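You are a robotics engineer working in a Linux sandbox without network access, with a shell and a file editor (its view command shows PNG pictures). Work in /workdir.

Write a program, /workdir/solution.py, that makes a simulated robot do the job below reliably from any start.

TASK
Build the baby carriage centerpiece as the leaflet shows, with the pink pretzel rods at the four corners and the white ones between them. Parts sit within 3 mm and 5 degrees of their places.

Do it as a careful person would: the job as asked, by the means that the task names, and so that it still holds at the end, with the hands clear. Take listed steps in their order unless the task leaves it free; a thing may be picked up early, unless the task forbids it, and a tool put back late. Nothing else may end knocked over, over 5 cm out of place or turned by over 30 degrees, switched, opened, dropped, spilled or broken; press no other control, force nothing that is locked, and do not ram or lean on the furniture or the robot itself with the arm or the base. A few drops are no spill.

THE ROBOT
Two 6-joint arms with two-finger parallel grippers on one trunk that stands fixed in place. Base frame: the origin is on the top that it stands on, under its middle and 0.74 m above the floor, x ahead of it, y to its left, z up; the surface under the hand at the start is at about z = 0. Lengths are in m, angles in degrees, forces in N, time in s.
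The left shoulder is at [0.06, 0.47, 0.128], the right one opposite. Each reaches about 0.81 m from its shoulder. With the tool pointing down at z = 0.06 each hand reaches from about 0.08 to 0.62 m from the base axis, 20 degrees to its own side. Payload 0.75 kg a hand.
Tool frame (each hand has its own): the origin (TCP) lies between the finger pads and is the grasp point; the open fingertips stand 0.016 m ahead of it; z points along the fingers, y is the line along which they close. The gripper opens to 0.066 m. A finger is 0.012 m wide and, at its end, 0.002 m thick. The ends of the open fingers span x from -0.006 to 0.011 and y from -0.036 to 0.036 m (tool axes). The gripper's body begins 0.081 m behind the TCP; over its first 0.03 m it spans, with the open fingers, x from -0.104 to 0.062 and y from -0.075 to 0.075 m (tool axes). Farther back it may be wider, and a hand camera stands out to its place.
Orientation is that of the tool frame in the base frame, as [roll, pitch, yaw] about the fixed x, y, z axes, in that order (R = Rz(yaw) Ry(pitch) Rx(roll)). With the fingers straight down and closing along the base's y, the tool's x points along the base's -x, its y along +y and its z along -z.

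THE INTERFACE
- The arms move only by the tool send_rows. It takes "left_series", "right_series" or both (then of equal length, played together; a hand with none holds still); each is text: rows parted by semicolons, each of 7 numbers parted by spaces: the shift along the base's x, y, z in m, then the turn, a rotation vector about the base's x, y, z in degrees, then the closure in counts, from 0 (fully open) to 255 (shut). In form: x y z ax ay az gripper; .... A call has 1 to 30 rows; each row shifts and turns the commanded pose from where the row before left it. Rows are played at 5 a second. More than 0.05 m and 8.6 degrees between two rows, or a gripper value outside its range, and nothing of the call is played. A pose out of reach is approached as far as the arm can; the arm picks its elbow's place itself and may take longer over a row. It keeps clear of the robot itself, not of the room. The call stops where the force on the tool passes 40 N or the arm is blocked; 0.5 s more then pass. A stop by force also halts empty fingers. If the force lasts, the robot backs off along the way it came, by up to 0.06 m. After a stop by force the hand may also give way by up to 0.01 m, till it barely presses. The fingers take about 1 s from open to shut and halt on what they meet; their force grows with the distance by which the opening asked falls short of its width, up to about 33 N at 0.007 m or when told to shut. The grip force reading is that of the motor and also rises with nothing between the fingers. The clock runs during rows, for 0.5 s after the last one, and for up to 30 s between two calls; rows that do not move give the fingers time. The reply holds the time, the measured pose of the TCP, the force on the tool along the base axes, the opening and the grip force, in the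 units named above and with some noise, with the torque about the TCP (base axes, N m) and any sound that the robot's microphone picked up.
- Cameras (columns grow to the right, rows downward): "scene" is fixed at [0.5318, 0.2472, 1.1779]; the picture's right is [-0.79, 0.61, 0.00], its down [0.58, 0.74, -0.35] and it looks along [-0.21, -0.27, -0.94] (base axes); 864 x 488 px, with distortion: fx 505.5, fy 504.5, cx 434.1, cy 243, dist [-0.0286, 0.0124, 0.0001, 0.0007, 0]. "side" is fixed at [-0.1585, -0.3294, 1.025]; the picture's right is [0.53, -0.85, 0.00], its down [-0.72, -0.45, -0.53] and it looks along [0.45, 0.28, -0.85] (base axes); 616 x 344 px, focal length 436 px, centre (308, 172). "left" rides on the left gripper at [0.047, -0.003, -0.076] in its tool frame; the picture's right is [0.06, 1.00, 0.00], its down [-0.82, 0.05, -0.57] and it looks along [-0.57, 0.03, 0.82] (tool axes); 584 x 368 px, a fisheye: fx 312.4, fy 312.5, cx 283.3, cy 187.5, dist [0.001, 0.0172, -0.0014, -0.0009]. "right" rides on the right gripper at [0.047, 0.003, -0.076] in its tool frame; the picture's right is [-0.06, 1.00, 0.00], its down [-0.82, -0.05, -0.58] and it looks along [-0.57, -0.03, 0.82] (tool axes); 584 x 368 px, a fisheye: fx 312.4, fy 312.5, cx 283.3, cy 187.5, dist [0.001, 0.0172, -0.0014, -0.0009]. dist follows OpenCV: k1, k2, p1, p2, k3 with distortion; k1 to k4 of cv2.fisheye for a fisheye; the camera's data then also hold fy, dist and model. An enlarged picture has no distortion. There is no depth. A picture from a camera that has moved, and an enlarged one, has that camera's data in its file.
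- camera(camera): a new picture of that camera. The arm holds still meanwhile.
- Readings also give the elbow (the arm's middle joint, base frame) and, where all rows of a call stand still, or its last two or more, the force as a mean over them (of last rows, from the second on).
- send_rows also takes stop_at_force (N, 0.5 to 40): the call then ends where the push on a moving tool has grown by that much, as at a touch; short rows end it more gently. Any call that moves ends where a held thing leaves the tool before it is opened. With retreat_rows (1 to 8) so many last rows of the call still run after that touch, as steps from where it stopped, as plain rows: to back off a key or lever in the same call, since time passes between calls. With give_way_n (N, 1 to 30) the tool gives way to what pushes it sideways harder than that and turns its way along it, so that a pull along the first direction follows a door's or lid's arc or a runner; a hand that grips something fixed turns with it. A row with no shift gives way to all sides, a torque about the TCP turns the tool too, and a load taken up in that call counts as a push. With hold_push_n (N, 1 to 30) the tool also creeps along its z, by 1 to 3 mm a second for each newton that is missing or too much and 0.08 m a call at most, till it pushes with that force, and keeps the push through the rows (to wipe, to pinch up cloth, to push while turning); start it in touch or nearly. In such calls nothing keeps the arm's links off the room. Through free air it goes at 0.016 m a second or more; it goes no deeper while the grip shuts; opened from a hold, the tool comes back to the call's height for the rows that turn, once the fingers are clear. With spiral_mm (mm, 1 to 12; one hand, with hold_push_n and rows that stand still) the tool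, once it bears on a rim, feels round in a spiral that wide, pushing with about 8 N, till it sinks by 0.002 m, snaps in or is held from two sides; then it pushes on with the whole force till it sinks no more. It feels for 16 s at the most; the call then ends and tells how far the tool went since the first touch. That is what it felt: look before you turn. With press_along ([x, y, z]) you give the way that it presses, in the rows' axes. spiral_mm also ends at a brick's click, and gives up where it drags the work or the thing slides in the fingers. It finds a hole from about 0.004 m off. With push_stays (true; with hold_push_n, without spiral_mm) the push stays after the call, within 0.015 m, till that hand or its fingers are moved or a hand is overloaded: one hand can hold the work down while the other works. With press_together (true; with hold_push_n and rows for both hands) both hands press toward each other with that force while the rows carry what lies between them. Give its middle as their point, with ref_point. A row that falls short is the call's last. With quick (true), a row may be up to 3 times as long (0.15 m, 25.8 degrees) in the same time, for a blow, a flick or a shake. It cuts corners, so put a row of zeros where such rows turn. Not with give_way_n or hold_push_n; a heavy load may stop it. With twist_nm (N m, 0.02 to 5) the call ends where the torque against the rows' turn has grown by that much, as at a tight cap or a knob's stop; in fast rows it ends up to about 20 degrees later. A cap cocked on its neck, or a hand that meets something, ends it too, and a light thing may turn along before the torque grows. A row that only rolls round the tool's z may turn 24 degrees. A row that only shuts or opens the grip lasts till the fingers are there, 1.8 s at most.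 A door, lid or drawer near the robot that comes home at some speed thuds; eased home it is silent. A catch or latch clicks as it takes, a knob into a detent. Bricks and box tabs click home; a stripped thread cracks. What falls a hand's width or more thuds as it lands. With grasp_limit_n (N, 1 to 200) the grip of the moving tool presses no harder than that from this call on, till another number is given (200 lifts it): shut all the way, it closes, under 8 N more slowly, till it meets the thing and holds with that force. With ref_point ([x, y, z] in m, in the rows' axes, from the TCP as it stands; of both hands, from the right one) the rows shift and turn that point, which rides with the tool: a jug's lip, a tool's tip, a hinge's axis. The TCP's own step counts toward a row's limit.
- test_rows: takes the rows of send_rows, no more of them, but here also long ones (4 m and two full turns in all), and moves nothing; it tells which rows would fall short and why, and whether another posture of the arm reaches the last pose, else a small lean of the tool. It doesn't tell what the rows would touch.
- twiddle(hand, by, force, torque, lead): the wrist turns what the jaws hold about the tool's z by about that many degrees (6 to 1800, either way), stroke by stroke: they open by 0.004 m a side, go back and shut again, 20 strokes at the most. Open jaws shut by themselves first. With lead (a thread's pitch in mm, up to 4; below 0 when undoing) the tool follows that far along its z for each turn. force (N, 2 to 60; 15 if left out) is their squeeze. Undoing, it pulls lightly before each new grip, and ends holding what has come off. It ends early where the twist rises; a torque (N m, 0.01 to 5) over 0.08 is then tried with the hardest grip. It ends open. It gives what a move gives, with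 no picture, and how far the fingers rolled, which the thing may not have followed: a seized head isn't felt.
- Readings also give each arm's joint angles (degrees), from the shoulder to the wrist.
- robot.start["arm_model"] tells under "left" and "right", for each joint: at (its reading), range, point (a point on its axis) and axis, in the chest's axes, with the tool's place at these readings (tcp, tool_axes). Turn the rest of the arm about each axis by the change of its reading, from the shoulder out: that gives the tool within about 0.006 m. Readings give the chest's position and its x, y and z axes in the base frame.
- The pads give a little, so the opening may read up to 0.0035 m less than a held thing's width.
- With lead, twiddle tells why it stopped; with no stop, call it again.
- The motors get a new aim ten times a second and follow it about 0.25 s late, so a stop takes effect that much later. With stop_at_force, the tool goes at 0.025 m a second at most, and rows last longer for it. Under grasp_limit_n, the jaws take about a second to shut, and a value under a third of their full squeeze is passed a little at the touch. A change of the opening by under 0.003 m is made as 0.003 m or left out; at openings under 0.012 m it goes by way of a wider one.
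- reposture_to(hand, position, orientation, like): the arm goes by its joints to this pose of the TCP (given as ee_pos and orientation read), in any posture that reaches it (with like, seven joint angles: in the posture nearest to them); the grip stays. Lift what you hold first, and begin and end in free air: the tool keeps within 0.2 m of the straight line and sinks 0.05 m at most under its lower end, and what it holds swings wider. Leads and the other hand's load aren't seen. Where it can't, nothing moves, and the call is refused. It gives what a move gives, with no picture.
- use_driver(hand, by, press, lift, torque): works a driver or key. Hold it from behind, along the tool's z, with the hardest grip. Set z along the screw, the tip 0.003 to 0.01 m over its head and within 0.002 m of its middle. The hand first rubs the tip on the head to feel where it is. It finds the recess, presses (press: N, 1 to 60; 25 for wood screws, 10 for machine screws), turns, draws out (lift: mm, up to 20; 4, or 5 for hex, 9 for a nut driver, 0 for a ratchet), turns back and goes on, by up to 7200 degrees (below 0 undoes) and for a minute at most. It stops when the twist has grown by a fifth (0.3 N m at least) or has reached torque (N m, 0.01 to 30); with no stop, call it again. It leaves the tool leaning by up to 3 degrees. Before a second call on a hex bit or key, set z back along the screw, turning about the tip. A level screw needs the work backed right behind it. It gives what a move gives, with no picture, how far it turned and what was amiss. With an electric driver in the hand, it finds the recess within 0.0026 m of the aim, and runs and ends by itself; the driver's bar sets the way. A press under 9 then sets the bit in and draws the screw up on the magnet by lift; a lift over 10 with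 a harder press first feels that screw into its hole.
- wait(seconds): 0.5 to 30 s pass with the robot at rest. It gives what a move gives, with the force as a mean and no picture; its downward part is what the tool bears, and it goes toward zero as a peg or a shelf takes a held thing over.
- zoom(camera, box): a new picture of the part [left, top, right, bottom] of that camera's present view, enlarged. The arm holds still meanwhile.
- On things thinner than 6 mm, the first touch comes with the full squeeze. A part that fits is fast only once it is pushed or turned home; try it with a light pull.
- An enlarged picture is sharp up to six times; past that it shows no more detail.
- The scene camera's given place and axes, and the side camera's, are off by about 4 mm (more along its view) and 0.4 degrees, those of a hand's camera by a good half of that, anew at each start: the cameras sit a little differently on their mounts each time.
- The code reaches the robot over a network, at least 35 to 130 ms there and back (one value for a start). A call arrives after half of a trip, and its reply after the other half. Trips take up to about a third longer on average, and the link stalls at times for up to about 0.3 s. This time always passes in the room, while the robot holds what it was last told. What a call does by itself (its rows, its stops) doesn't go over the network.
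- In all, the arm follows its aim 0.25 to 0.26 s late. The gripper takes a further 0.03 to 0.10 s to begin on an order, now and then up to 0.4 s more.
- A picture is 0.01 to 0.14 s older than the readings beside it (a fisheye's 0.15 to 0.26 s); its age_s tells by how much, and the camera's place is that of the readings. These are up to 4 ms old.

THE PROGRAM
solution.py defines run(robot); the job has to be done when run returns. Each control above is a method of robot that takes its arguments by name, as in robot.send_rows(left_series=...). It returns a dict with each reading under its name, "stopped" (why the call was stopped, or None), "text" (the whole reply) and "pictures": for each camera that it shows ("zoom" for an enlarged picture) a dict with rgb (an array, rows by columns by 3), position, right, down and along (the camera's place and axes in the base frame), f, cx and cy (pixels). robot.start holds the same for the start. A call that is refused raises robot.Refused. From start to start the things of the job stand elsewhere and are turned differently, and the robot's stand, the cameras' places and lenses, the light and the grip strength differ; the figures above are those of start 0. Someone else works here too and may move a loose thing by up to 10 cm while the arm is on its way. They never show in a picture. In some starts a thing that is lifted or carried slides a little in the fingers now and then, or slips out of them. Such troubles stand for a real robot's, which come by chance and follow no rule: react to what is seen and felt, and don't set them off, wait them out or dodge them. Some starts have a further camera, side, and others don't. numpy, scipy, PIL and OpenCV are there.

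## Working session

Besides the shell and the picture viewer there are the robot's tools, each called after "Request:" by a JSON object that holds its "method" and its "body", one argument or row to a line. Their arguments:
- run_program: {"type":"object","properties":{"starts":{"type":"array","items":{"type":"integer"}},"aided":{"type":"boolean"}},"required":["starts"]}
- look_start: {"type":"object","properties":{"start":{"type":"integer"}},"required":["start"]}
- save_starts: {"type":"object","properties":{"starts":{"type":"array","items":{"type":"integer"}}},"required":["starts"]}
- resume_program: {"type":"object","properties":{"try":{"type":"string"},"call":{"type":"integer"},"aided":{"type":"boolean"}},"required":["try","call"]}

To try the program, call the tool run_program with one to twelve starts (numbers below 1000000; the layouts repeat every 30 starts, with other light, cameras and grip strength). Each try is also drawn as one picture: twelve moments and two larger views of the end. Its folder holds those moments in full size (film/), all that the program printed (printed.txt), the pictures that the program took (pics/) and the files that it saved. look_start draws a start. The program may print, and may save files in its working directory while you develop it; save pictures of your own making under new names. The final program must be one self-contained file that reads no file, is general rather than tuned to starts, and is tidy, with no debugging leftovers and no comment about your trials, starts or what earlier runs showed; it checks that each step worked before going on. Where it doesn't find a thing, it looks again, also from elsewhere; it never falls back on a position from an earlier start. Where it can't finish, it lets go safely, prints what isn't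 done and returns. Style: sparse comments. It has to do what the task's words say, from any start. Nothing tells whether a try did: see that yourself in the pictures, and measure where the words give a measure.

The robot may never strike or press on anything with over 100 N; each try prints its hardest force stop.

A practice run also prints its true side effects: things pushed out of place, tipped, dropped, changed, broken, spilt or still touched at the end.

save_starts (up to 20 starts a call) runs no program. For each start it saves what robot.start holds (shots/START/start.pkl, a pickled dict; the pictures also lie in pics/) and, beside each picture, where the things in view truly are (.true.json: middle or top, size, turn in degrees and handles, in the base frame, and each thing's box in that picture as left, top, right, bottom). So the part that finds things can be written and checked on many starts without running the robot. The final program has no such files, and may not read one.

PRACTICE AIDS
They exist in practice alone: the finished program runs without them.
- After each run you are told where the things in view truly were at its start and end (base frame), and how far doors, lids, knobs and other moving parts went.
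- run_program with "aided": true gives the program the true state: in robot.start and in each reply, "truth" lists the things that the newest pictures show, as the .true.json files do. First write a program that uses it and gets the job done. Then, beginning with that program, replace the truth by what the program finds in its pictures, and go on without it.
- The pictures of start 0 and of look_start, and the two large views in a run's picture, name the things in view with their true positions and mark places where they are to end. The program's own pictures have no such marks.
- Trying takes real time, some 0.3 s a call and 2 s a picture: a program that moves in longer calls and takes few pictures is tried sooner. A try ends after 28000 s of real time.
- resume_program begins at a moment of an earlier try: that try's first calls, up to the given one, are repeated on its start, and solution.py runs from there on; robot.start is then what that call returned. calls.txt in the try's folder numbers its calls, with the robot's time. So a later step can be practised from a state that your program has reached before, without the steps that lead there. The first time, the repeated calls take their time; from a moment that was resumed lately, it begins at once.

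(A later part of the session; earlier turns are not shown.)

```bash
cd /workdir && cat src/i_job.py; cat tmp/devhead.py tmp/x_first.py tmp/x_job.py
```

```text
# ---------------------------------------------------------------- handling the parts

STATION = flat(0.24, 0.0, 45 * DEG)
BACK = shift(z=-0.05)


def stance(side, poses, width, room):
    """The cost of a few tool poses, for their postures and their room."""
    postures = [ik(side, T) for T in poses]
    cost = max(map(posture_cost, postures))
    if cost > 6:
        return np.inf
    hand = hand_balls(width)
    least = min(room.clearance(arm_balls(side, q, hand), 0.01) for q in postures)
    return np.inf if least < 0.0005 else cost + (max(0.007 - least, 0) / 0.004) ** 2


class Plan:
    """A way to take a thing to a seat; placed is the thing's final pose on the seat's base."""

    def __init__(self, cost, arm, thing, grasp, seat, placed):
        self.cost, self.arm, self.thing, self.grasp, self.seat, self.placed = cost, arm, thing, grasp, seat, placed


class Builder(World):
    def base_of(self, seat):
        return self.all_of(seat.base)[0]

    @property
    def chassis(self):
        return self.all_of(CHASSIS)[0]

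    def lift_for(self, thing):
        return 0.045 if thing.root.kind is not PANEL_RACK else 0.04

    def picks(self, arm, thing):
        """The grasps with which an arm can take a thing, each with its cost."""
        if arm.held:
            return [(0.0, Grasp(inv(thing.local), arm.width, 0))] if arm.held is thing else []
        room, up = self.room(arm, [thing], alone=True), shift(z=self.lift_for(thing))
        costs = [stance(arm.side, [thing.T @ g.T, thing.T @ g.T @ BACK, up @ thing.T @ g.T], g.opening, room) for g in thing.kind.grasps]
        return [(g.cost + 0.6 * cost, g) for cost, g in zip(costs, thing.kind.grasps) if cost < np.inf]

    def plan(self, things, seats, picks, moved=np.eye(4)):
        """The cheapest plan for one of the things, were the carriage moved by the given transform."""
        best, known = None, {}
        room = Room([(t.kind, moved @ t.T if t.rides_on(self.chassis) else t.T) for t in self.things if t not in things])
        options = sorted(((cost, arm, t, g) for (arm, t), found in picks.items() for cost, g in found), key=lambda o: o[0])
        for cost, arm, thing, grasp in options:
            if best and cost > best.cost:
                break
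            for seat in seats:
                base = moved @ self.base_of(seat).T
                out = pose(base[:3, :3] @ seat.way * (seat.stroke + 0.018))
                for turned in thing.kind.turns + ([turn(EZ, np.pi)] if thing.kind is DECK else []):
                    T = base @ seat.T @ turned @ grasp.T
                    key = arm.side, (T.round(3) + 0.0).tobytes()
                    if key not in known:
                        known[key] = stance(arm.side, [T, out @ T, T @ BACK], min(grasp.width + 0.008, OPEN), room)
                    if cost + known[key] < (best.cost if best else np.inf):
                        best = Plan(cost + known[key], arm, thing, grasp, seat, seat.T @ turned)
        return best

    def make_way(self, arm, postures):
        """Parks the other arm if it is near any of these postures."""
        other = self.other(arm)
        balls = arm_balls(other.side, other.joints, self.hand(other))
        if any(Room([], balls).clearance(arm_balls(arm.side, q, self.hand(arm)), 0.06) < 0.035 for q in postures):
            self.park(other)

    def go(self, arm, T):
        q = ik(arm.side, T)
        if q is None:
            raise Failed(f'a pose is out of the {arm.side} arm\'s reach')
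        if not self.try_travel(arm, q):
            self.park(self.other(arm))
            self.travel(arm, q)

    def close_in(self, arm, thing, grasp):
        """Steers the open fingers round a thing and shuts them."""
        root = thing.root
        self.make_way(arm, [ik(arm.side, thing.T @ grasp.T @ B) for B in (np.eye(4), BACK)])
        arm.closure = int(round(255 * (1 - grasp.opening / OPEN)))
        self.go(arm, shift(z=0.02) @ thing.T @ grasp.T @ BACK)
        view = self.picture(arm.side)
        if self.see(view, root, with_load=True) is False:
            raise Missing(root)
        for back in (0.045, 0.022):
            arm.settle(thing.T @ grasp.T @ shift(z=-back), 2 * MM, 2)
            view = self.picture(arm.side, self.in_sight(arm.side, [thing]), 0.035)
            seen = [self.see(view, t, with_load=t is not thing) for t in dict.fromkeys((root, thing))]
            trace('close in', thing.kind.name, seen, untwist(inv(thing.T @ grasp.T) @ arm.T) / np.r_[[MM] * 3, [DEG] * 3])
            if seen[-1] is False:
                raise Missing(thing if seen[0] else root)
        arm.settle(thing.T @ grasp.T @ shift(z=-0.012), 1 * MM, 2)
        arm.settle(thing.T @ grasp.T, 1.2 * MM, 2)
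        before = untwist(inv(thing.T @ grasp.T) @ arm.T) / np.r_[[MM] * 3, [DEG] * 3]
        arm.grip(0)
        trace('gripped', thing.kind.name, arm.width / MM, before, untwist(inv(thing.T @ grasp.T) @ arm.T) / np.r_[[MM] * 3, [DEG] * 3])
        if not -0.005 < arm.width - grasp.width < 0.004:
            self.let_go(arm, grasp.opening)
            raise Missing(thing)

    def take(self, arm, thing, grasp):
        root, lift = thing.root, self.lift_for(thing)
        self.close_in(arm, thing, grasp)
        off = untwist(inv(arm.T) @ thing.T @ grasp.T) * (1, 0, 1, 0, 1, 0)
        local = twist(off) @ inv(grasp.T)
        thing.reset(arm, local, moved_cov(spread(1.2, 0.25, 1.2, 0.8, 2, 0.8), inv(local)))
        arm.held = thing
        if root is not thing:
            root.loosen(spread(1, 1, 0, 0, 0, 0.5))
        arm.glide(shift(z=lift) @ arm.T, 0.006, free=False)
        trace('lifted', arm.width / MM)

    def let_go(self, arm, opening):
        arm.grip(opening)
        arm.glide(arm.T @ BACK, 0.008, free=False)

    def watch(self, plan, names, wide):
        """Looks at the held part and its base; returns whether each was found."""
        base, thing, seen = self.base_of(plan.seat), plan.thing, []
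        mouths = apply(base.T @ pose(plan.seat.way * plan.seat.stroke) @ plan.placed, thing.kind.tips)
        for name in names:
            points = np.r_[mouths, apply(thing.T, thing.kind.points if wide else thing.kind.tips)]
            if name == plan.arm.side:
                view = self.picture(name, self.in_sight(name, [base, thing]), 0.008)
            else:
                view = self.picture(name, points, 0.06 if wide else 0.035)
            seen.append([self.see(view, base, with_load=wide), self.see(view, thing)])
        link = self.belief.doubt(base, thing)
        trace('watch', seen, self.misfit(plan) / np.r_[[MM] * 3, [DEG] * 3], np.sqrt(np.diag(link)) / np.r_[[MM] * 3, [DEG] * 3])
        return seen

    def misfit(self, plan):
        """Shift and turn of a thing from its place, in the axes of its base."""
        T = inv(self.base_of(plan.seat).T) @ plan.thing.T
        return np.r_[T[:3, 3] - plan.placed[:3, 3], rotvec(T @ inv(plan.placed))]

    def put(self, plan):
        arm, thing, seat, base = plan.arm, plan.thing, plan.seat, self.base_of(plan.seat)
        observer = self.other(arm)

        def goal(height, aside=np.zeros(3)):
            return base.T @ pose(seat.way * height + aside) @ plan.placed @ inv(thing.local)

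        def height():
            return self.misfit(plan)[:3] @ seat.way

        hover = goal(seat.stroke + 0.016)
        postures = [ik(arm.side, T) for T in (hover, goal(0), goal(0) @ BACK, shift(z=0.04) @ hover)]
        balls = np.concatenate([arm_balls(arm.side, q, self.hand(arm)) for q in postures if q is not None]) + (0, 0, 0, 0.01)
        rest = [t for t in self.things if t is not thing]
        keys = np.concatenate([apply(goal(seat.stroke + h) @ thing.local, thing.kind.tips) for h in (0.002, 0.008)])
        scenery = [(t.kind.shape, t.T) for t in rest] + self.masks(arm, postures[0])
        self.go_look(observer, keys, (0.2, 0.26, 0.32), 42, Room([(t.kind, t.T) for t in rest], balls), scenery,
                     lambda out: 0.5 * (1 - abs(out @ hover[:3, 1])))
        self.go(arm, hover)
        names = observer.side, arm.side
        thing.loosen(moved_cov(spread(1, 0.1, 1, 0.3, 1.5, 0.3), inv(thing.local)))
        for wide in (True, False):
            seen = self.watch(plan, names, wide)
            if not any(found for found, _ in seen):
                raise Missing(base)
            if wide:
                arm.settle(goal(seat.stroke + 0.007), 1.5 * MM, 2)
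        rng = np.random.default_rng(0)
        for peck in range(25):
            aside = np.cross(seat.way, rng.normal(size=3)) * min(peck * 0.04, 0.5) * MM
            arm.settle(goal(seat.stroke + 0.003, aside), 1.0 * MM, 2)
            if peck % 4 == 0:
                self.watch(plan, names[:1], False)
            arm.glide(goal(seat.stroke - 0.0045, aside), 0.003, free=False)
            trace('peck', peck, (self.misfit(plan) - np.r_[seat.way * seat.stroke, 0, 0, 0]) / np.r_[[MM] * 3, [DEG] * 3])
            if height() < seat.stroke - 0.0022:
                break
        else:
            raise Failed(f'the {thing.kind.name} does not go in')
        for _ in range(3):
            arm.glide(goal(-0.002), 0.004, free=False)
            trace('home', self.misfit(plan) / np.r_[[MM] * 3, [DEG] * 3])
            if height() < 0.001:
                break
        arm.held, thing.seat = None, seat
        self.let_go(arm, min(plan.grasp.width + 0.01, OPEN))
        thing.reset(base, plan.placed, spread(0.7, 0.7, 2, 1.5, 1.5, 1.5))
        self.chassis.loosen(spread(1, 1, 0, 0, 0, 0.5))
        self.watch(plan, names, True)

    def stations(self):
        """Poses of the carriage with room to turn, the handiest for both arms first."""
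        room = Room([(t.kind, t.T) for t in self.things if not t.rides_on(self.chassis) and not isinstance(t.parent, Arm)])
        spots = []
        for x in np.arange(0.18, 0.4, 0.01):
            for y in np.arange(-0.12, 0.13, 0.01):
                free = room.clearance(np.array([[x, y, 0.02, 0.107]]), table=False)
                spots.append((np.hypot(x - STATION[0, 3], 2 * (y - STATION[1, 3])) + 6 * max(0.012 - free, 0), x, y))
        chosen = []
        for cost, x, y in sorted(spots):
            if all(np.hypot(x - u, y - v) > 0.035 for _, u, v in chosen) and len(chosen) < 10:
                chosen.append((cost, x, y))
        poses = [(cost + abs(a) * 0.0015, flat(x, y, yaw_of(STATION) + a * DEG + half)) for cost, x, y in chosen
                 for a in (0, 18, -18, 36, -36) for half in (0, np.pi)]
        return [T for _, T in sorted(poses, key=lambda p: p[0] + 0.005 * gap(p[1], self.chassis.T)[1])]

    def tracks(self, goal):
        """Free ways on the table from the carriage's pose to another."""
        carriage, start = [t for t in self.things if t.rides_on(self.chassis)], self.chassis.T
        room = Room([(t.kind, t.T) for t in self.things if t not in carriage and not isinstance(t.parent, Arm)])
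        body = np.concatenate([carried(t.kind, inv(start) @ t.T) for t in carriage])
        need = min(0.006, room.clearance(np.c_[apply(start, body[:, :3]), body[:, 3]], table=False) - 0.001)
        way, short = goal[:2, 3] - start[:2, 3], wrap(yaw_of(goal) - yaw_of(start))
        s = np.linspace(0, 1, int((np.linalg.norm(way) + 0.1 * abs(short)) / 0.007) + 3)
        early, late = np.clip(2 * s, 0, 1), np.clip(2 * s - 1, 0, 1)
        for angle in (short, short - np.sign(short) * 2 * np.pi)[:2 if abs(short) > 2.4 else 1]:
            for gone, turned in ((s, s), (early, late), (late, early)):
                track = [flat(*(start[:2, 3] + g * way), yaw_of(start) + t * angle) for g, t in zip(gone, turned)]
                if all(room.clearance(np.c_[apply(T, body[:, :3]), body[:, 3]], table=False) > need for T in track):
                    yield track

    def shove_plan(self, goal):
        """An arm, a part of the carriage, a grasp and a track by which to slide the carriage to a pose."""
        chassis = self.chassis
        carriage = [t for t in self.things if t.rides_on(chassis)]
        handles = [t for t in carriage if t.kind in (CHASSIS, LONG_PANEL, DECK, HOOD)]
        outside = Room([(t.kind, t.T) for t in self.things if t not in carriage and not isinstance(t.parent, Arm)])
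        for track in self.tracks(goal):
            best = (np.inf,)
            for arm in [a for a in self.arms.values() if not a.held]:
                for thing in handles:
                    room = self.room(arm, [thing], alone=True)
                    for grasp in thing.kind.grasps:
                        held = inv(chassis.T) @ thing.T @ grasp.T
                        postures = [ik(arm.side, T @ held) for T in track]
                        cost = 2 * grasp.cost + max(map(posture_cost, postures))
                        if cost < best[0] and np.abs(np.diff(postures, axis=0)).max() < 1:
                            cost += stance(arm.side, [track[0] @ held, track[0] @ held @ BACK], grasp.opening, room)
                            cost += stance(arm.side, [T @ held for T in track[::3]] + [goal @ held @ BACK], grasp.opening, outside)
                            if cost < best[0]:
                                best = cost, arm, thing, grasp, track
            if best[0] < 8:
                return best[1:]

    def shove(self, arm, thing, grasp, track):
        chassis = self.chassis
        self.park(self.other(arm))
        self.close_in(arm, thing, grasp)
        held, drift = inv(chassis.T) @ arm.T, chassis.T @ inv(track[0])
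        path = [ik(arm.side, shift(z=0.001) @ blend(drift @ T, T, s) @ held) for T, s in zip(track, np.linspace(0, 1, len(track)))]
        if all(q is not None for q in path):
            arm.follow(path, free=False)
        T = arm.T @ inv(held)
        chassis.reset(None, flat(T[0, 3], T[1, 3], yaw_of(T)), spread(4, 4, 0.1, 0.05, 0.05, 4))
        self.let_go(arm, grasp.opening)
        arm.glide(shift(z=0.03) @ arm.T)
        if not self.see(self.picture(arm.side), chassis, with_load=True):
            raise Missing(chassis)
        trace('shoved', untwist(inv(track[-1]) @ chassis.T) / np.r_[[MM] * 3, [DEG] * 3])

    def free(self, seats):
        return [s for s in seats if not any(t.seat is s for t in self.things)]

    def loose(self, kind):
        return [t for t in self.all_of(kind) if not t.seat]

    def reposition(self, steps, urgent):
        """Slides the carriage to where the arms best reach the free seats of these steps; returns whether it did."""
        jobs = []
        for kind, seats in steps:
            things = self.loose(kind)
            picks = {(arm, t): self.picks(arm, t) for arm in self.arms.values() for t in things}
            picks = dict([min(picks.items(), key=lambda p: min([c for c, _ in p[1]], default=9))] if picks else [])
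            ease = min([c for found in picks.values() for c, _ in found], default=None)
            jobs += [(things, seat, picks, ease) for seat in self.free(seats) if ease is not None]

        def costs(T):
            plans = [(self.plan(things, [seat], picks, T @ inv(self.chassis.T)), ease) for things, seat, picks, ease in jobs]
            found = [min(p.cost - ease, 8) if p else 8 for p, ease in plans]
            return sorted(found)[:2] if steps[0][0] is WHEEL else found

        now, options = costs(self.chassis.T), []
        if not jobs or max(now) < 3 and not urgent:
            return False
        for T in self.stations()[:70]:
            there = costs(T)
            if sum(there) < sum(now) - 1.5:
                options.append((sum(there) + 0.02 * len(options), T))
                if max(there) < 2 and self.shove_plan(T):
                    break
        for _, T in sorted(options, key=lambda o: o[0]):
            shove = self.shove_plan(T)
            if shove:
                trace('shove', T[:2, 3], yaw_of(T) / DEG, shove[0].side, shove[1].kind.name, np.array(now), np.array(costs(T)))
                self.shove(*shove)
                return True
        return False

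    def fit_part(self, steps, fresh):
        """Takes one part of the first of these steps to its seat."""
        kind, seats = steps[0]

        def best_plan():
            things = self.loose(kind)
            return self.plan(things, self.free(seats), {(arm, t): self.picks(arm, t) for arm in self.arms.values() for t in things})

        plan = best_plan()
        if (fresh or not plan or plan.cost > 4) and self.reposition(steps, not plan):
            plan = best_plan()
        if not plan:
            raise Failed(f'no way to fit a {kind.name}')
        trace('plan', kind.name, plan.arm.side, float(plan.cost), plan.seat.T[:3, 3] / MM, 'tilt', float(np.arccos(-plan.grasp.T[2, 2]) / DEG))
        if not plan.arm.held:
            self.take(plan.arm, plan.thing, plan.grasp)
        self.put(plan)

    def build(self):
        for arm in self.arms.values():
            self.calibrate_mount(arm)
        self.survey()
        for stage in STAGES:
            fresh, troubles = True, 0
            while steps := [(kind, seats) for kind, seats in stage if self.free(seats)]:
                try:
                    self.fit_part(steps, fresh)
                    fresh = False
                except Missing as trouble:
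                    trace('trouble', str(trouble))
                    troubles += 1
                    if troubles > 2:
                        raise
                    self.refind(trouble.thing.root)
                    fresh = True


# ================= development only
import pickle, time, os
LOG = []; OUT = open('trace.txt', 'w', buffering=1)
class Spy:
    def __init__(s, robot): s.robot, s.start, s.Refused, s.n, s.clock = robot, robot.start, robot.Refused, 0, 0
    def __getattr__(s, name):
        def call(**kw):
            s.n += 1
            r = getattr(s.robot, name)(**kw)
            s.clock = r.get('clock', s.clock)
            LOG.append(('call', s.n, name, kw, {k: v for k, v in r.items() if k != 'pictures'}))
            if r.get('stopped'): print(s.n, 'STOPPED', r['stopped'][:90], file=OUT)
            return r
        return call
SPY = [None]; WORLD = [None]
def trace(what, *a):
    n = SPY[0].n
    if what in ('fit', 'locate'):
        view, thing, fit, shape, others, blur = a
        w = WORLD[0]
        LOG.append((what, n, dict(cam=view.name, camT=view.T.copy(), kind=getattr(thing, 'kind', thing).name, idx=w.things.index(thing) if what == 'fit' else -1,
            prior=thing.T.copy() if what == 'fit' else None, T=fit.T, support=fit.support, count=fit.count, blur=blur, info=getattr(fit, 'info', None), pull=getattr(fit, 'pull', None),
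            things=[(t.kind.name, t.T.astype(np.float32)) for t in w.things],
            arms={k: (x.q.copy(), x.offset.copy(), x.width, x.camera.local.copy()) for k, x in w.arms.items()})))
    elif what == 'log':
        LOG.append((a[0], n, a[1:]))
    else:
        with np.printoptions(precision=2, suppress=True, linewidth=200):
            print(n, f'{SPY[0].clock:.0f}s', what, *[round(x, 2) if isinstance(x, float) else x for x in a], file=OUT)
_init = World.__init__
def _init2(self, robot):
    WORLD[0] = self; _init(self, robot)
World.__init__ = _init2
_read = Arm.read
def _read2(self, reply):
    before = self.q.copy(); _read(self, reply)
    LOG.append(('arm', SPY[0].n, self.side, before, self.q.copy(), None if self.aim is None else self.aim.copy(), self.held.kind.name if self.held else None))
Arm.read = _read2
def run(robot):
    SPY[0] = Spy(robot); t0 = time.time()
    try: main(SPY[0])
    finally:
        pickle.dump(LOG, open('log.pkl', 'wb')); print(f'real {time.time()-t0:.0f}s cpu {time.process_time():.0f}s calls {SPY[0].n}')
del STAGES[3:]
def main(robot):
    w = Builder(robot)
    try: w.build()
    except Failed as e: print('FAILED', e)
def main(robot):
    w = Builder(robot)
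    try: w.build()
    except Failed as e: print('FAILED', e)
```

View /workdir/runs/012_start5/film.png

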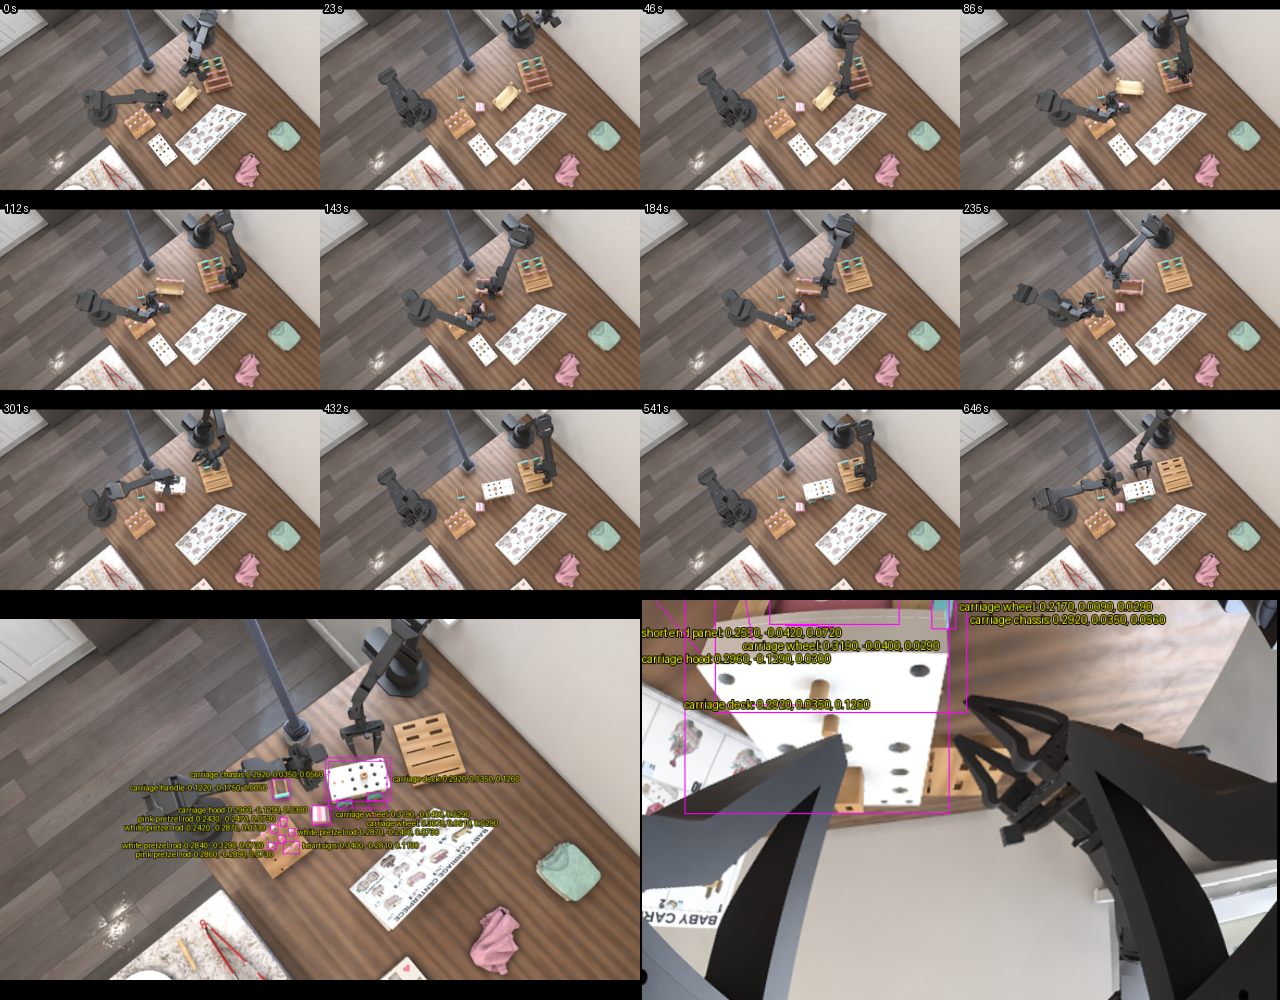

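```bash
cd /workdir && cut -c1-190 runs/012_start5/trace.txt | grep -v -E "survey|vantage" | head -170
```

```text
14 18s shove [0.22 0.01] -135.0 left chassis [0.11 0.   8.   0.  ] [0.11 0.   0.11 0.  ]
19 39s close in chassis [True] [  0.16   0.23 -45.1   -0.04   0.06   0.13]
21 41s close in chassis [True] [  0.07   0.39 -22.23  -0.09   0.15   0.14]
25 47s gripped chassis 18.0 [ 0.33  0.55  0.25 -0.01 -0.    0.1 ] [ 0.31  0.65  0.05 -0.07 -0.05  0.12]
31 62s shoved [-2.85  0.85 -0.01  0.01  0.    0.7 ]
31 62s plan long panel left 0.0 [  0. -39.  45.] tilt 0.0
35 70s close in long panel [True, True] [  0.04   0.43 -44.02   0.02   0.96  -0.23]
37 72s close in long panel [True, True] [  0.31   0.85 -22.1   -0.19   0.09  -0.04]
40 77s gripped long panel 2.9 [-0.16 -0.59  0.2   0.05 -0.06  0.02] [-0.22 -0.45  0.01 -0.   -0.06  0.02]
41 80s lifted 2.9
45 92s watch [[True, True], [True, True]] [-2.24  2.66 73.81  0.68  0.81  0.23] [0.26 0.31 0.31 0.3  0.14 0.08]
48 95s watch [[True, True], [True, True]] [-0.88  1.02 62.39  0.35  0.14  0.26] [0.19 0.2  0.21 0.18 0.09 0.06]
50 97s watch [[True, True]] [ 0.8  -0.48 57.58 -0.12 -0.04 -0.18] [0.16 0.21 0.2  0.14 0.08 0.06]
51 99s peck 0 [-0.33  0.27 -5.09 -0.12  0.21  0.14]
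52 103s home [ 0.03  0.53 -0.18  0.24 -0.08 -0.09]
56 107s watch [[True, True], [True, True]] [ 0.34  0.18  0.34  0.01 -0.4   0.1 ] [0.47 0.17 0.14 0.18 0.13 0.08]
56 107s plan long panel left 0.11 [ 0. 39. 45.] tilt 15.0
60 114s close in long panel [True, True] [  0.45   1.17 -45.21  -0.15   0.15   0.24]
62 116s close in long panel [True, True] [  1.16   0.37 -23.25  -0.25   0.38   0.06]
65 121s gripped long panel 2.9 [ 0.28 -0.54 -0.16 -0.11  0.28 -0.09] [ 0.25 -0.54 -0.25 -0.12  0.28 -0.09]
66 124s lifted 2.9
70 133s watch [[True, True], [True, True]] [-4.78  1.67 72.2   0.68  0.33  0.62] [0.25 0.34 0.29 0.34 0.14 0.1 ]
73 135s watch [[True, True], [True, True]] [-1.41  0.26 61.58  0.31  0.16  0.  ] [0.21 0.2  0.21 0.19 0.09 0.08]
75 137s watch [[True, True]] [-0.13 -0.07 57.5   0.15  0.16  0.08] [0.14 0.19 0.18 0.15 0.08 0.07]
76 139s peck 0 [-0.2  -0.3  -3.99  0.09  0.07  0.11]
77 143s home [-0.42  0.7  -0.09  0.15 -0.07  0.22]
81 147s watch [[True, True], [True, True]] [ 0.64  0.27  0.19  0.63 -0.4   0.24] [0.36 0.18 0.14 0.19 0.13 0.08]
81 147s plan end panel left 0.0 [-86.   0.  45.] tilt 0.0
85 156s close in end panel [True, True] [  2.04   0.77 -44.82  -0.15  -0.57  -0.18]
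87 158s close in end panel [True, True] [  1.38   0.75 -21.56   0.19   0.01  -0.13]
91 165s gripped end panel 2.9 [-0.22  0.26  0.12 -0.07 -0.   -0.07] [-0.13  0.22  0.03 -0.07  0.01 -0.07]
92 167s lifted 2.9
96 176s watch [[True, True], [True, True]] [-1.91  0.61 72.35 -0.62  0.02  0.04] [0.21 0.22 0.22 0.23 0.22 0.12]
99 178s watch [[True, True], [True, True]] [-1.12 -0.03 61.49  0.21 -0.   -0.17] [0.14 0.14 0.17 0.14 0.13 0.08]
102 182s watch [[True, True]] [ 0.71  0.93 57.7   0.15  0.09 -0.2 ] [0.17 0.15 0.14 0.12 0.11 0.07]
103 184s peck 0 [ 0.62 -0.52 -5.93 -0.28 -0.31  0.16]
104 188s home [ 0.26  0.68  0.98 -0.08  0.01 -0.16]
108 192s watch [[True, True], [True, True]] [-0.13 -0.22  0.49 -0.06  0.69  0.16] [0.33 0.62 0.15 0.66 0.28 0.18]
108 192s plan end panel left 0.11 [86.  0. 45.] tilt 15.0
112 201s close in end panel [True, True] [  1.32   1.21 -44.58   0.69   0.4    0.2 ]
114 203s close in end panel [True, True] [  1.25   0.65 -21.57  -0.05   0.06  -0.22]
117 208s gripped end panel 2.9 [ 0.54 -0.28  0.18  0.26  0.14 -0.31] [-0.12  0.11  0.06  0.13 -0.07 -0.3 ]
118 211s lifted 2.9
123 226s watch [[True, True], [True, True]] [-1.31 -1.35 74.42  0.04  0.37 -0.12] [0.2  0.18 0.27 0.2  0.22 0.14]
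127 230s watch [[True, True], [True, True]] [-0.75  0.07 62.02 -0.13  0.36 -0.1 ] [0.13 0.11 0.21 0.13 0.14 0.09]
130 233s watch [[True, True]] [-0.    0.28 58.62  0.06  0.15 -0.09] [0.19 0.18 0.19 0.11 0.12 0.08]
131 235s peck 0 [-0.18  0.07 -4.55 -0.13  0.1   0.04]
132 240s home [ 0.47  0.49  1.05  0.14 -0.23 -0.06]
133 241s home [ 0.35  0.75  1.02  0.37 -0.04 -0.05]
134 243s home [ 0.44  0.84  1.03  0.31 -0.14 -0.16]
138 247s watch [[True, True], [True, True]] [0.08 0.33 0.2  0.2  0.1  0.22] [0.37 0.18 0.18 0.18 0.31 0.2 ]
138 247s plan deck right 0.03 [  0.   0. 100.] tilt 0.0
145 267s close in deck [True] [ -0.24   0.33 -46.75  -0.4    0.13   0.07]
147 270s close in deck [True] [ -0.14   1.05 -23.36  -0.41  -0.02  -0.26]
151 276s gripped deck 21.6 [ 0.54  0.46 -0.34 -0.03  0.05  0.12] [ 0.53  0.45 -0.44 -0.06  0.06  0.12]
152 279s lifted 21.6
157 293s watch [[True, True], [None, True]] [-3.05 -1.77 26.62 -0.03  0.14 -0.  ] [0.38 0.42 0.53 0.15 0.15 0.12]
161 297s watch [[True, True], [None, True]] [-0.12  1.53 14.8   0.3  -0.3   0.  ] [0.25 0.27 0.35 0.11 0.1  0.08]
164 301s watch [[True, True]] [-0.81 -0.85 12.   -0.13 -0.04  0.04] [0.19 0.2  0.25 0.09 0.08 0.06]
165 303s peck 0 [ 0.07  0.65 -6.45  0.15 -0.19  0.  ]
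166 305s home [ 0.15 -0.37 -0.17 -0.23  0.22 -0.06]
170 309s watch [[True, True], [True, True]] [ 0.21 -0.23 -0.    0.05 -0.05 -0.04] [0.08 0.09 0.11 0.13 0.08 0.06]
170 309s shove [0.29 0.04] -117.0 left deck [1.46 8.  ] [0.99 1.04]
177 336s close in deck [True, True] [  0.53  -0.75 -45.67  -0.34   0.48   0.28]
179 338s close in deck [True, True] [  2.17  -0.54 -21.05   0.03   0.17  -0.15]
183 345s gripped deck 21.6 [ 0.29  0.07  0.74 -0.1   0.21  0.13] [ 0.35  0.    0.65 -0.09  0.23  0.08]
188 356s shoved [ 3.52 -1.52  0.01 -0.01  0.01 -0.19]
188 356s plan wheel left 0.67 [ 56. -56.  30.] tilt 45.0
193 369s close in wheel [True, True] [  0.52   0.22 -44.91   0.25  -0.46   0.33]
195 371s close in wheel [True, True] [ -0.27   0.24 -23.42   0.13  -0.19   0.08]
199 377s gripped wheel 54.4 [ 0.58  0.12 -0.29  0.05 -0.07  0.01] [ 0.51  0.11 -0.52  0.1  -0.07  0.01]
200 380s lifted 54.4
205 400s watch [[True, True], [True, True]] [ -1.93 -36.88   0.27  -0.97  -0.18   0.71] [0.16 0.1  0.2  0.16 0.84 0.17]
208 402s watch [[True, True], [True, True]] [ -0.7  -28.16   0.8    0.2   -0.03   0.23] [0.12 0.07 0.13 0.1  0.82 0.11]
210 404s watch [[True, True]] [  0.12 -25.14  -0.54   0.12   0.14   0.11] [0.24 0.08 0.23 0.09 0.82 0.1 ]
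211 406s peck 0 [ 0.54  3.42 -0.81  0.16  0.22  0.09]
212 409s home [ 0.47  0.74 -0.41 -0.22  0.01 -0.02]
216 413s watch [[True, True], [True, True]] [ 0.3  -0.21  0.06 -0.18  0.08 -0.48] [0.12 0.09 0.16 0.18 1.46 0.22]
216 413s plan wheel left 0.72 [-56. -56.  30.] tilt 45.0
222 432s close in wheel [True, True] [  0.66  -1.56 -45.27  -0.04  -0.28   0.36]
224 433s close in wheel [True, True] [  0.87   0.33 -22.35   0.11  -0.21   0.  ]
227 438s gripped wheel 54.4 [ 0.32 -0.26 -0.08  0.03  0.12  0.06] [ 0.25 -0.26 -0.01  0.03  0.12  0.07]
228 441s lifted 54.4
233 461s watch [[True, True], [True, True]] [  1.25 -38.45  -0.14  -0.69  -0.75   0.19] [0.15 0.13 0.22 0.15 0.84 0.17]
236 463s watch [[None, True], [True, True]] [ -0.56 -28.46   0.03  -0.13  -0.03  -0.26] [0.12 0.11 0.19 0.11 0.83 0.11]
239 467s watch [[None, True]] [  0.36 -25.14  -0.38  -0.01  -0.27   0.27] [0.29 0.14 0.29 0.11 0.83 0.1 ]
240 469s peck 0 [ 0.37  4.81 -0.34  0.03  0.13 -0.  ]
241 471s home [ 0.69  1.65  0.11 -0.2   0.22 -0.21]
245 475s watch [[True, None], [True, True]] [-0.01 -0.12 -0.19 -0.27 -0.12 -0.06] [0.14 0.28 0.53 0.32 1.47 0.35]
245 475s shove [0.29 0.04] 63.0 left deck [8 8] [0.99 1.04]
251 498s close in deck [True, True] [  0.5   -0.74 -44.1   -0.04   0.12   0.23]
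253 500s close in deck [True, True] [  0.52  -0.03 -23.64   0.19  -0.11   0.08]
257 507s gripped deck 21.6 [-0.49 -0.88  0.18  0.17 -0.03  0.08] [-0.14 -0.27  0.18  0.04  0.05  0.07]
263 525s shoved [ 0.78 -1.89  0.    0.01  0.01  1.48]
263 525s plan wheel left 0.67 [-56.  56.  30.] tilt 45.0
268 537s close in wheel [True, True] [  0.69  -0.51 -45.22  -0.1   -0.33   0.13]
270 539s close in wheel [True, True] [  0.09   0.72 -22.67  -0.01  -0.21  -0.01]
275 547s gripped wheel 54.4 [ 0.4  -0.34  0.38  0.07  0.09  0.05] [ 0.42 -0.3   0.24  0.07  0.11  0.05]
276 550s lifted 54.4
281 570s watch [[True, True], [True, True]] [-1.86 38.06  2.44  0.13  0.19 -0.1 ] [0.15 0.11 0.19 0.16 0.84 0.18]
284 572s watch [[True, True], [True, True]] [-0.33 27.48  1.58 -0.05  0.2   0.07] [0.12 0.07 0.13 0.1  0.83 0.11]
286 574s watch [[True, True]] [-0.37 24.96  0.4  -0.28 -0.25 -0.1 ] [0.23 0.07 0.22 0.09 0.83 0.1 ]
287 576s peck 0 [ 0.18 -4.24 -0.23 -0.01 -0.1   0.01]
288 579s home [-1.1  -0.67  0.17  0.08  0.42  0.36]
292 583s watch [[True, True], [True, True]] [ 0.06  0.39 -0.61 -0.01  0.09 -0.05] [0.12 0.09 0.16 0.17 1.46 0.21]
292 583s plan wheel left 0.71 [56. 56. 30.] tilt 45.0
298 601s close in wheel [True, True] [  0.29   0.17 -44.8   -0.11  -0.1    0.08]
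300 603s close in wheel [True, True] [  0.8   -0.17 -22.57  -0.05  -0.33  -0.12]
303 608s gripped wheel 54.4 [ 0.07 -0.24  0.11  0.07  0.1   0.09] [ 0.03  0.17 -0.07 -0.09  0.09  0.01]
304 610s lifted 54.4
309 629s watch [[True, True], [True, True]] [-1.16 38.13  0.89  0.51  0.34  0.24] [0.15 0.12 0.2  0.15 0.84 0.17]
313 633s watch [[True, True], [True, True]] [ 0.32 28.25  0.8   0.03  0.07 -0.2 ] [0.12 0.09 0.14 0.1  0.83 0.1 ]
316 636s watch [[True, True]] [ 0.04 24.89 -0.08 -0.01  0.01  0.  ] [0.27 0.08 0.25 0.09 0.83 0.09]
317 639s peck 0 [ 0.1  -4.31  0.04  0.06  0.07  0.13]
318 641s home [ 0.18 -0.83 -0.79  0.09 -0.31 -0.33]
322 645s watch [[True, None], [True, True]] [-0.03  0.13 -1.06  0.32 -0.07 -0.47] [0.14 0.27 0.5  0.31 1.47 0.34]
```

```bash
cd /workdir && for s in 3 4; do echo == $s; cut -c1-190 runs/012_start$s/trace.txt | grep -E "plan|peck|shove|trouble|STOP|refind|home" ; tail -5 runs/012_start$s/trace.txt | cut -c1-190; done
```

```text
== 3
12 11s shove [ 0.24 -0.  ] 45.0 left chassis [0.11 0.44 8.   0.  ] [0.   0.3  0.   0.11]
30 59s shoved [-0.88 -0.8   0.    0.01  0.   -0.86]
30 59s plan long panel left 0.0 [ 0. 39. 45.] tilt 0.0
52 100s peck 0 [-0.09  0.03 -4.93  0.11 -0.11 -0.04]
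53 105s home [-0.48 -0.39  0.22 -0.    0.08 -0.03]
57 109s plan long panel left 0.44 [  0. -39.  45.] tilt 30.0
82 154s peck 0 [-0.13  0.35 -3.54  0.15 -0.07 -0.02]
83 158s home [ 0.13 -0.67  0.13  0.14  0.28  0.02]
87 163s plan end panel left 0.0 [86.  0. 45.] tilt 0.0
114 216s peck 0 [ 0.58  0.7  -4.66  0.09 -0.07 -0.12]
115 221s home [-0.14 -0.01 -0.01  0.    0.04  0.01]
119 225s plan end panel left 0.11 [-86.   0.  45.] tilt 15.0
141 264s peck 0 [-0.07 -0.09 -3.48  0.08 -0.03 -0.24]
142 268s home [-0.71 -0.34  0.29 -0.06  0.05 -0.27]
146 272s plan deck right 0.0 [  0.   0. 100.] tilt 0.0
171 324s peck 0 [-0.53  0.34 -6.98 -0.06  0.19  0.07]
172 326s home [ 0.37 -0.79 -0.23 -0.09 -0.08 -0.1 ]
176 330s shove [ 0.28 -0.  ] 45.0 right deck [1.81 8.  ] [0.68 1.95]
191 363s shoved [-1.56  5.85 -0.   -0.   -0.01  0.45]
191 363s plan wheel left 0.66 [-56.  56.  30.] tilt 45.0
181 347s close in deck [True, True] [ -0.27   0.08 -47.02  -0.07   0.2   -0.09]
183 350s close in deck [True, True] [ -0.7    0.12 -22.18   0.09  -0.08  -0.11]
186 354s gripped deck 21.5 [ 0.7   0.82 -0.06  0.03  0.17  0.03] [ 0.77  0.74 -0.07 -0.01  0.11  0.1 ]
191 363s shoved [-1.56  5.85 -0.   -0.   -0.01  0.45]
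191 363s plan wheel left 0.66 [-56.  56.  30.] tilt 45.0
== 4
13 13s plan long panel left 0.1 [  0. -39.  45.] tilt 0.0
36 68s peck 0 [ 1.14  0.02 -3.52 -0.05 -0.13  0.06]
37 72s home [ 0.33  0.28 -0.6   0.11 -0.16  0.22]
41 76s plan long panel left 0.3 [ 0. 39. 45.] tilt 15.0
65 115s peck 0 [-0.16 -0.43 -3.59 -0.   -0.1  -0.24]
66 120s home [-0.    0.58  0.03  0.17 -0.2  -0.1 ]
70 124s plan end panel left 0.0 [-86.   0.  45.] tilt 0.0
99 181s peck 0 [ 0.5   0.69 -2.85  0.12 -0.07  0.05]
100 185s home [ 0.84  0.41  0.36  0.04 -0.17  0.03]
104 189s plan end panel left 3.03 [86.  0. 45.] tilt 45.0
128 239s peck 0 [-0.2  -0.22 -3.18 -0.02 -0.16  0.14]
129 243s home [ 0.66  0.94  0.86  0.07 -0.11 -0.08]
133 247s plan deck right 0.71 [  0.   0. 100.] tilt 30.0
159 304s peck 0 [ 0.21 -0.82 -8.   -0.23 -0.17  0.24]
160 305s home [-0.34  0.47  0.36  0.5  -0.15  0.22]
164 309s plan wheel left 0.63 [-56. -56.  30.] tilt 45.0
189 364s peck 0 [ 1.49  2.12 -1.11 -0.05  0.05 -0.19]
191 368s peck 1 [ 1.27  3.62 -0.18 -0.11 -0.06  0.18]
192 370s home [ 1.57  1.82  0.53  0.08 -0.23  0.01]
196 374s plan wheel left 0.67 [ 56. -56.  30.] tilt 45.0
221 432s peck 0 [-0.22  3.85 -0.77  0.   -0.03  0.05]
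222 435s home [ 0.17 -0.17 -0.21 -0.35 -0.04 -0.21]
226 439s shove [0.26 0.03] 45.0 right deck [8 8] [0.7  2.03]
220 430s watch [[True, True]] [ -1.01 -24.85   0.08   0.08   0.12   0.21] [0.32 0.13 0.28 0.11 0.85 0.14]
221 432s peck 0 [-0.22  3.85 -0.77  0.   -0.03  0.05]
222 435s home [ 0.17 -0.17 -0.21 -0.35 -0.04 -0.21]
226 439s watch [[True, True], [True, True]] [ 0.31 -0.17 -0.28 -0.24  0.03  0.09] [0.12 0.09 0.16 0.18 1.45 0.23]
226 439s shove [0.26 0.03] 45.0 right deck [8 8] [0.7  2.03]
```

```bash
cd /workdir
cat tmp/fake.py; cat dev.py; cat rv.py; cat build.sh py
```

```text
from dev import *
import time
from t_search import truth
class Fake:
    class Refused(Exception): pass
    def __init__(s,n): s.start=pickle.load(open(f'shots/{n}/start.pkl','rb'))
def world(n):
    w=Builder(Fake(n));tr=truth(n)
    for k,T in tr.items():
        if k is HANDLE: T=T@pose(-apply(k.rests[0],k.middle)*(1,1,0))@k.rests[0]
        t=w.add(k,None,T,ON_TABLE)
        for p,S in STOCK.get(k,()): w.add(p,t,S,ON_TABLE)
    for t in w.all_of(WHITE_ROD)[::2]: t.kind=PINK_ROD
    for a in w.arms.values(): a.q=PARKED.copy()
    return w
if __name__=='__main__':
  for n in map(int,sys.argv[1:]):
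    w=world(n);t0=time.time();o=[]
    if len(w.things)<23: print(n,'incomplete',[t.kind.name for t in w.things if not t.parent]);continue
    def shove(arm,thing,grasp,track): o.append(f'<{arm.side[0]} {thing.kind.name[:4]} {track[-1][0,3]:.2f},{track[-1][1,3]:.2f},{yaw_of(track[-1])/DEG:.0f}>');w.chassis.local=track[-1]
    def put(p): o.append(f'{p.thing.kind.name[0]}{p.arm.side[0]}{p.cost:.1f}');p.thing.reset(w.base_of(p.seat),p.placed,ON_TABLE);p.thing.seat=p.seat
    w.shove,w.put,w.take,w.survey,w.calibrate_mount=shove,put,lambda *a:0,lambda:0,lambda a:0
    try: w.build()
    except Failed as e: o.append('FAILED '+str(e))
    print(n,f'{time.time()-t0:.0f}s',*o)
import sys, json, glob, pickle, os
sys.path.insert(0,'/workdir')
import plt
from PIL import Image
def load_src(files=None):
    fs=sorted(glob.glob('/workdir/src/*.py')) if files is None else [glob.glob(f'/workdir/src/{f}_*.py')[0] for f in files]
    g={}
    for f in fs: exec(compile(open(f).read(),f,'exec'),g)
    return g
globals().update({k:v for k,v in load_src().items() if not k.startswith('__')})
np.set_printoptions(precision=2,suppress=True,linewidth=220)
def lv(path):
    path=path.replace('.png','')
    d=json.load(open(path+'.json'));d['rgb']=np.array(Image.open(path+'.png').convert('RGB'))
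    return View(d)
def pic(run,n): return lv(glob.glob(f'/workdir/runs/{run}/pics/{n:03d}_*.png')[0])
def draw(view,things,scale=1.0,others=(),step=4,crop=None):
    im=cv2.resize(view.rgb[:,:,::-1].copy(),None,fx=scale,fy=scale,interpolation=cv2.INTER_CUBIC)
    for k,(sh,T) in enumerate(things):
        if not (sh.lines or sh.outlines): continue
        e=Edges(sh,T,view,[t for j,t in enumerate(things) if j!=k]+list(others),step=step/scale)
        for p in e.uv: cv2.circle(im,tuple(int(v) for v in ((p+0.5)*scale-0.5)*16),14,[(255,0,0),(0,200,0),(0,0,255),(255,0,255),(0,255,255)][k%5],-1,cv2.LINE_AA,4)
    if crop: im=im[int(crop[1]*scale):int(crop[3]*scale),int(crop[0]*scale):int(crop[2]*scale)]
    return im
def back(view,uv,z=None,plane=None):
    xy=(np.atleast_2d(uv)-view.centre)/view.focal
    D=np.c_[xy,np.ones(len(xy))]@view.T[:3,:3].T;o=view.T[:3,3]
    n,d=(EZ,z) if plane is None else plane
    return o+D*((d-o@n)/(D@n))[:,None]
def rectify(view,T,x,y,res):
    X,Y=np.meshgrid(np.arange(x[0],x[1],res),np.arange(y[1],y[0],-res))
    uv=view.pixels(apply(T,np.c_[X.ravel(),Y.ravel(),np.zeros(X.size)])).reshape(X.shape+(2,)).astype(np.float32)
    return cv2.remap(view.rgb[:,:,::-1].copy(),uv,None,cv2.INTER_CUBIC)
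def grid(im,x,y,res,step=0.01):
    im=im.copy();ov=im.copy()
    for v in np.arange(np.ceil(x[0]/step),x[1]/step):
        u=int(round((v*step-x[0])/res));cv2.line(ov,(u,0),(u,im.shape[0]),(255,0,0));cv2.putText(im,f'{v*step*1000:.0f}',(u+1,10),0,0.33,(0,255,255))
    for v in np.arange(np.ceil(y[0]/step),y[1]/step):
        u=int(round((y[1]-v*step)/res));cv2.line(ov,(0,u),(im.shape[1],u),(255,0,0));cv2.putText(im,f'{v*step*1000:.0f}',(0,u-1),0,0.33,(0,255,255))
    return cv2.addWeighted(im,0.75,ov,0.25,0)
def show(T): return f'[{T[0,3]*1000:.1f} {T[1,3]*1000:.1f} {T[2,3]*1000:.1f}] rpy {Rotation.from_matrix(T[:3,:3]).as_euler("xyz",degrees=True)}'
"""./py rv.py RUN n1 n2 ... [s=scale c=cols]: overlays of the fits made on those pictures"""
from dev import *
KINDS={k.name:k for k in globals().values() if isinstance(k,Kind)}
def load(run): return pickle.load(open(f'runs/{run}/log.pkl','rb'))
def picn(run,L,n):
    fs=sorted((f for f in glob.glob(f'runs/{run}/pics/*.png') if not os.path.basename(f).startswith('000')),key=lambda f:int(os.path.basename(f).split('_')[0]))
    ns=[e[1] for e in L if e[0]=='call' and e[2] in('camera','zoom')]
    return lv(fs[len(fs)-len(ns)+ns.index(n)])
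def overlay(run,L,n,size=584,raw=False):
    v=picn(run,L,n);fs=[e[2] for e in L if e[0] in('fit','locate') and e[1]==n];sc=size/v.size[0]
    im=cv2.resize(v.rgb[:,:,::-1].copy(),None,fx=sc,fy=sc,interpolation=cv2.INTER_AREA if sc<1 else cv2.INTER_CUBIC);txt=f'{n}'
    for k,f in enumerate(fs):
        v.T=f['camT'];col=[(255,0,0),(0,200,0),(0,0,255),(255,0,255),(0,255,255)][k%5]
        txt+=f" {f['kind'][:7]} {f['support']:.2f}/{f['count']}"
        if raw: continue
        oth=[(KINDS[nm].shape,T.astype(float)) for j,(nm,T) in enumerate(f['things']) if j!=f['idx']]+[(hand_mask(a[2]),fk(s,a[0]+a[1])) for s,a in f['arms'].items()]
        for p in Edges(KINDS[f['kind']].shape,f['T'],v,oth,step=5/sc).uv: cv2.circle(im,tuple(int(x) for x in((p+.5)*sc-.5)*16),14,col,-1,cv2.LINE_AA,4)
    cv2.putText(im,txt,(3,14),0,.45,(0,0,0),3);cv2.putText(im,txt,(3,14),0,.45,(0,255,255),1)
    return im
def tile(ims,cols,path='tmp/a.png'):
    h=max(i.shape[0] for i in ims);w=max(i.shape[1] for i in ims);rows=[]
    for r in range(0,len(ims),cols):
        h=max(i.shape[0] for i in ims[r:r+cols]);row=np.zeros((h,w*min(cols,len(ims)),3),np.uint8)
        for k,i in enumerate(ims[r:r+cols]): row[:i.shape[0],k*w:k*w+i.shape[1]]=i
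        rows.append(row)
    cv2.imwrite(path,np.vstack(rows))
if __name__=='__main__':
    if os.path.exists('tmp/a.png'): os.remove('tmp/a.png')
    o=dict(a.split('=') for a in sys.argv[1:] if '=' in a);ims=[]
    for a in sys.argv[1:]:
        if 'start' in a: run=a;L=load(run)
        elif '=' not in a: ims.append(overlay(run,L,int(a),int(o.get('s',500)),'raw' in o))
    tile(ims,int(o.get('c',3)))
#!/bin/bash
# ./build.sh [experiment file]: dev build; ./build.sh final: clean build
cd /workdir
if [ "$1" = final ]; then python3 finalize.py; else cat src/*.py tmp/devhead.py $1 > solution.py; fi
python3 -c "import ast;ast.parse(open('/workdir/solution.py').read())" && wc -l solution.py
#!/bin/sh
PYTHONPATH=/workdir:$PYTHONPATH exec python3 "$@"
```

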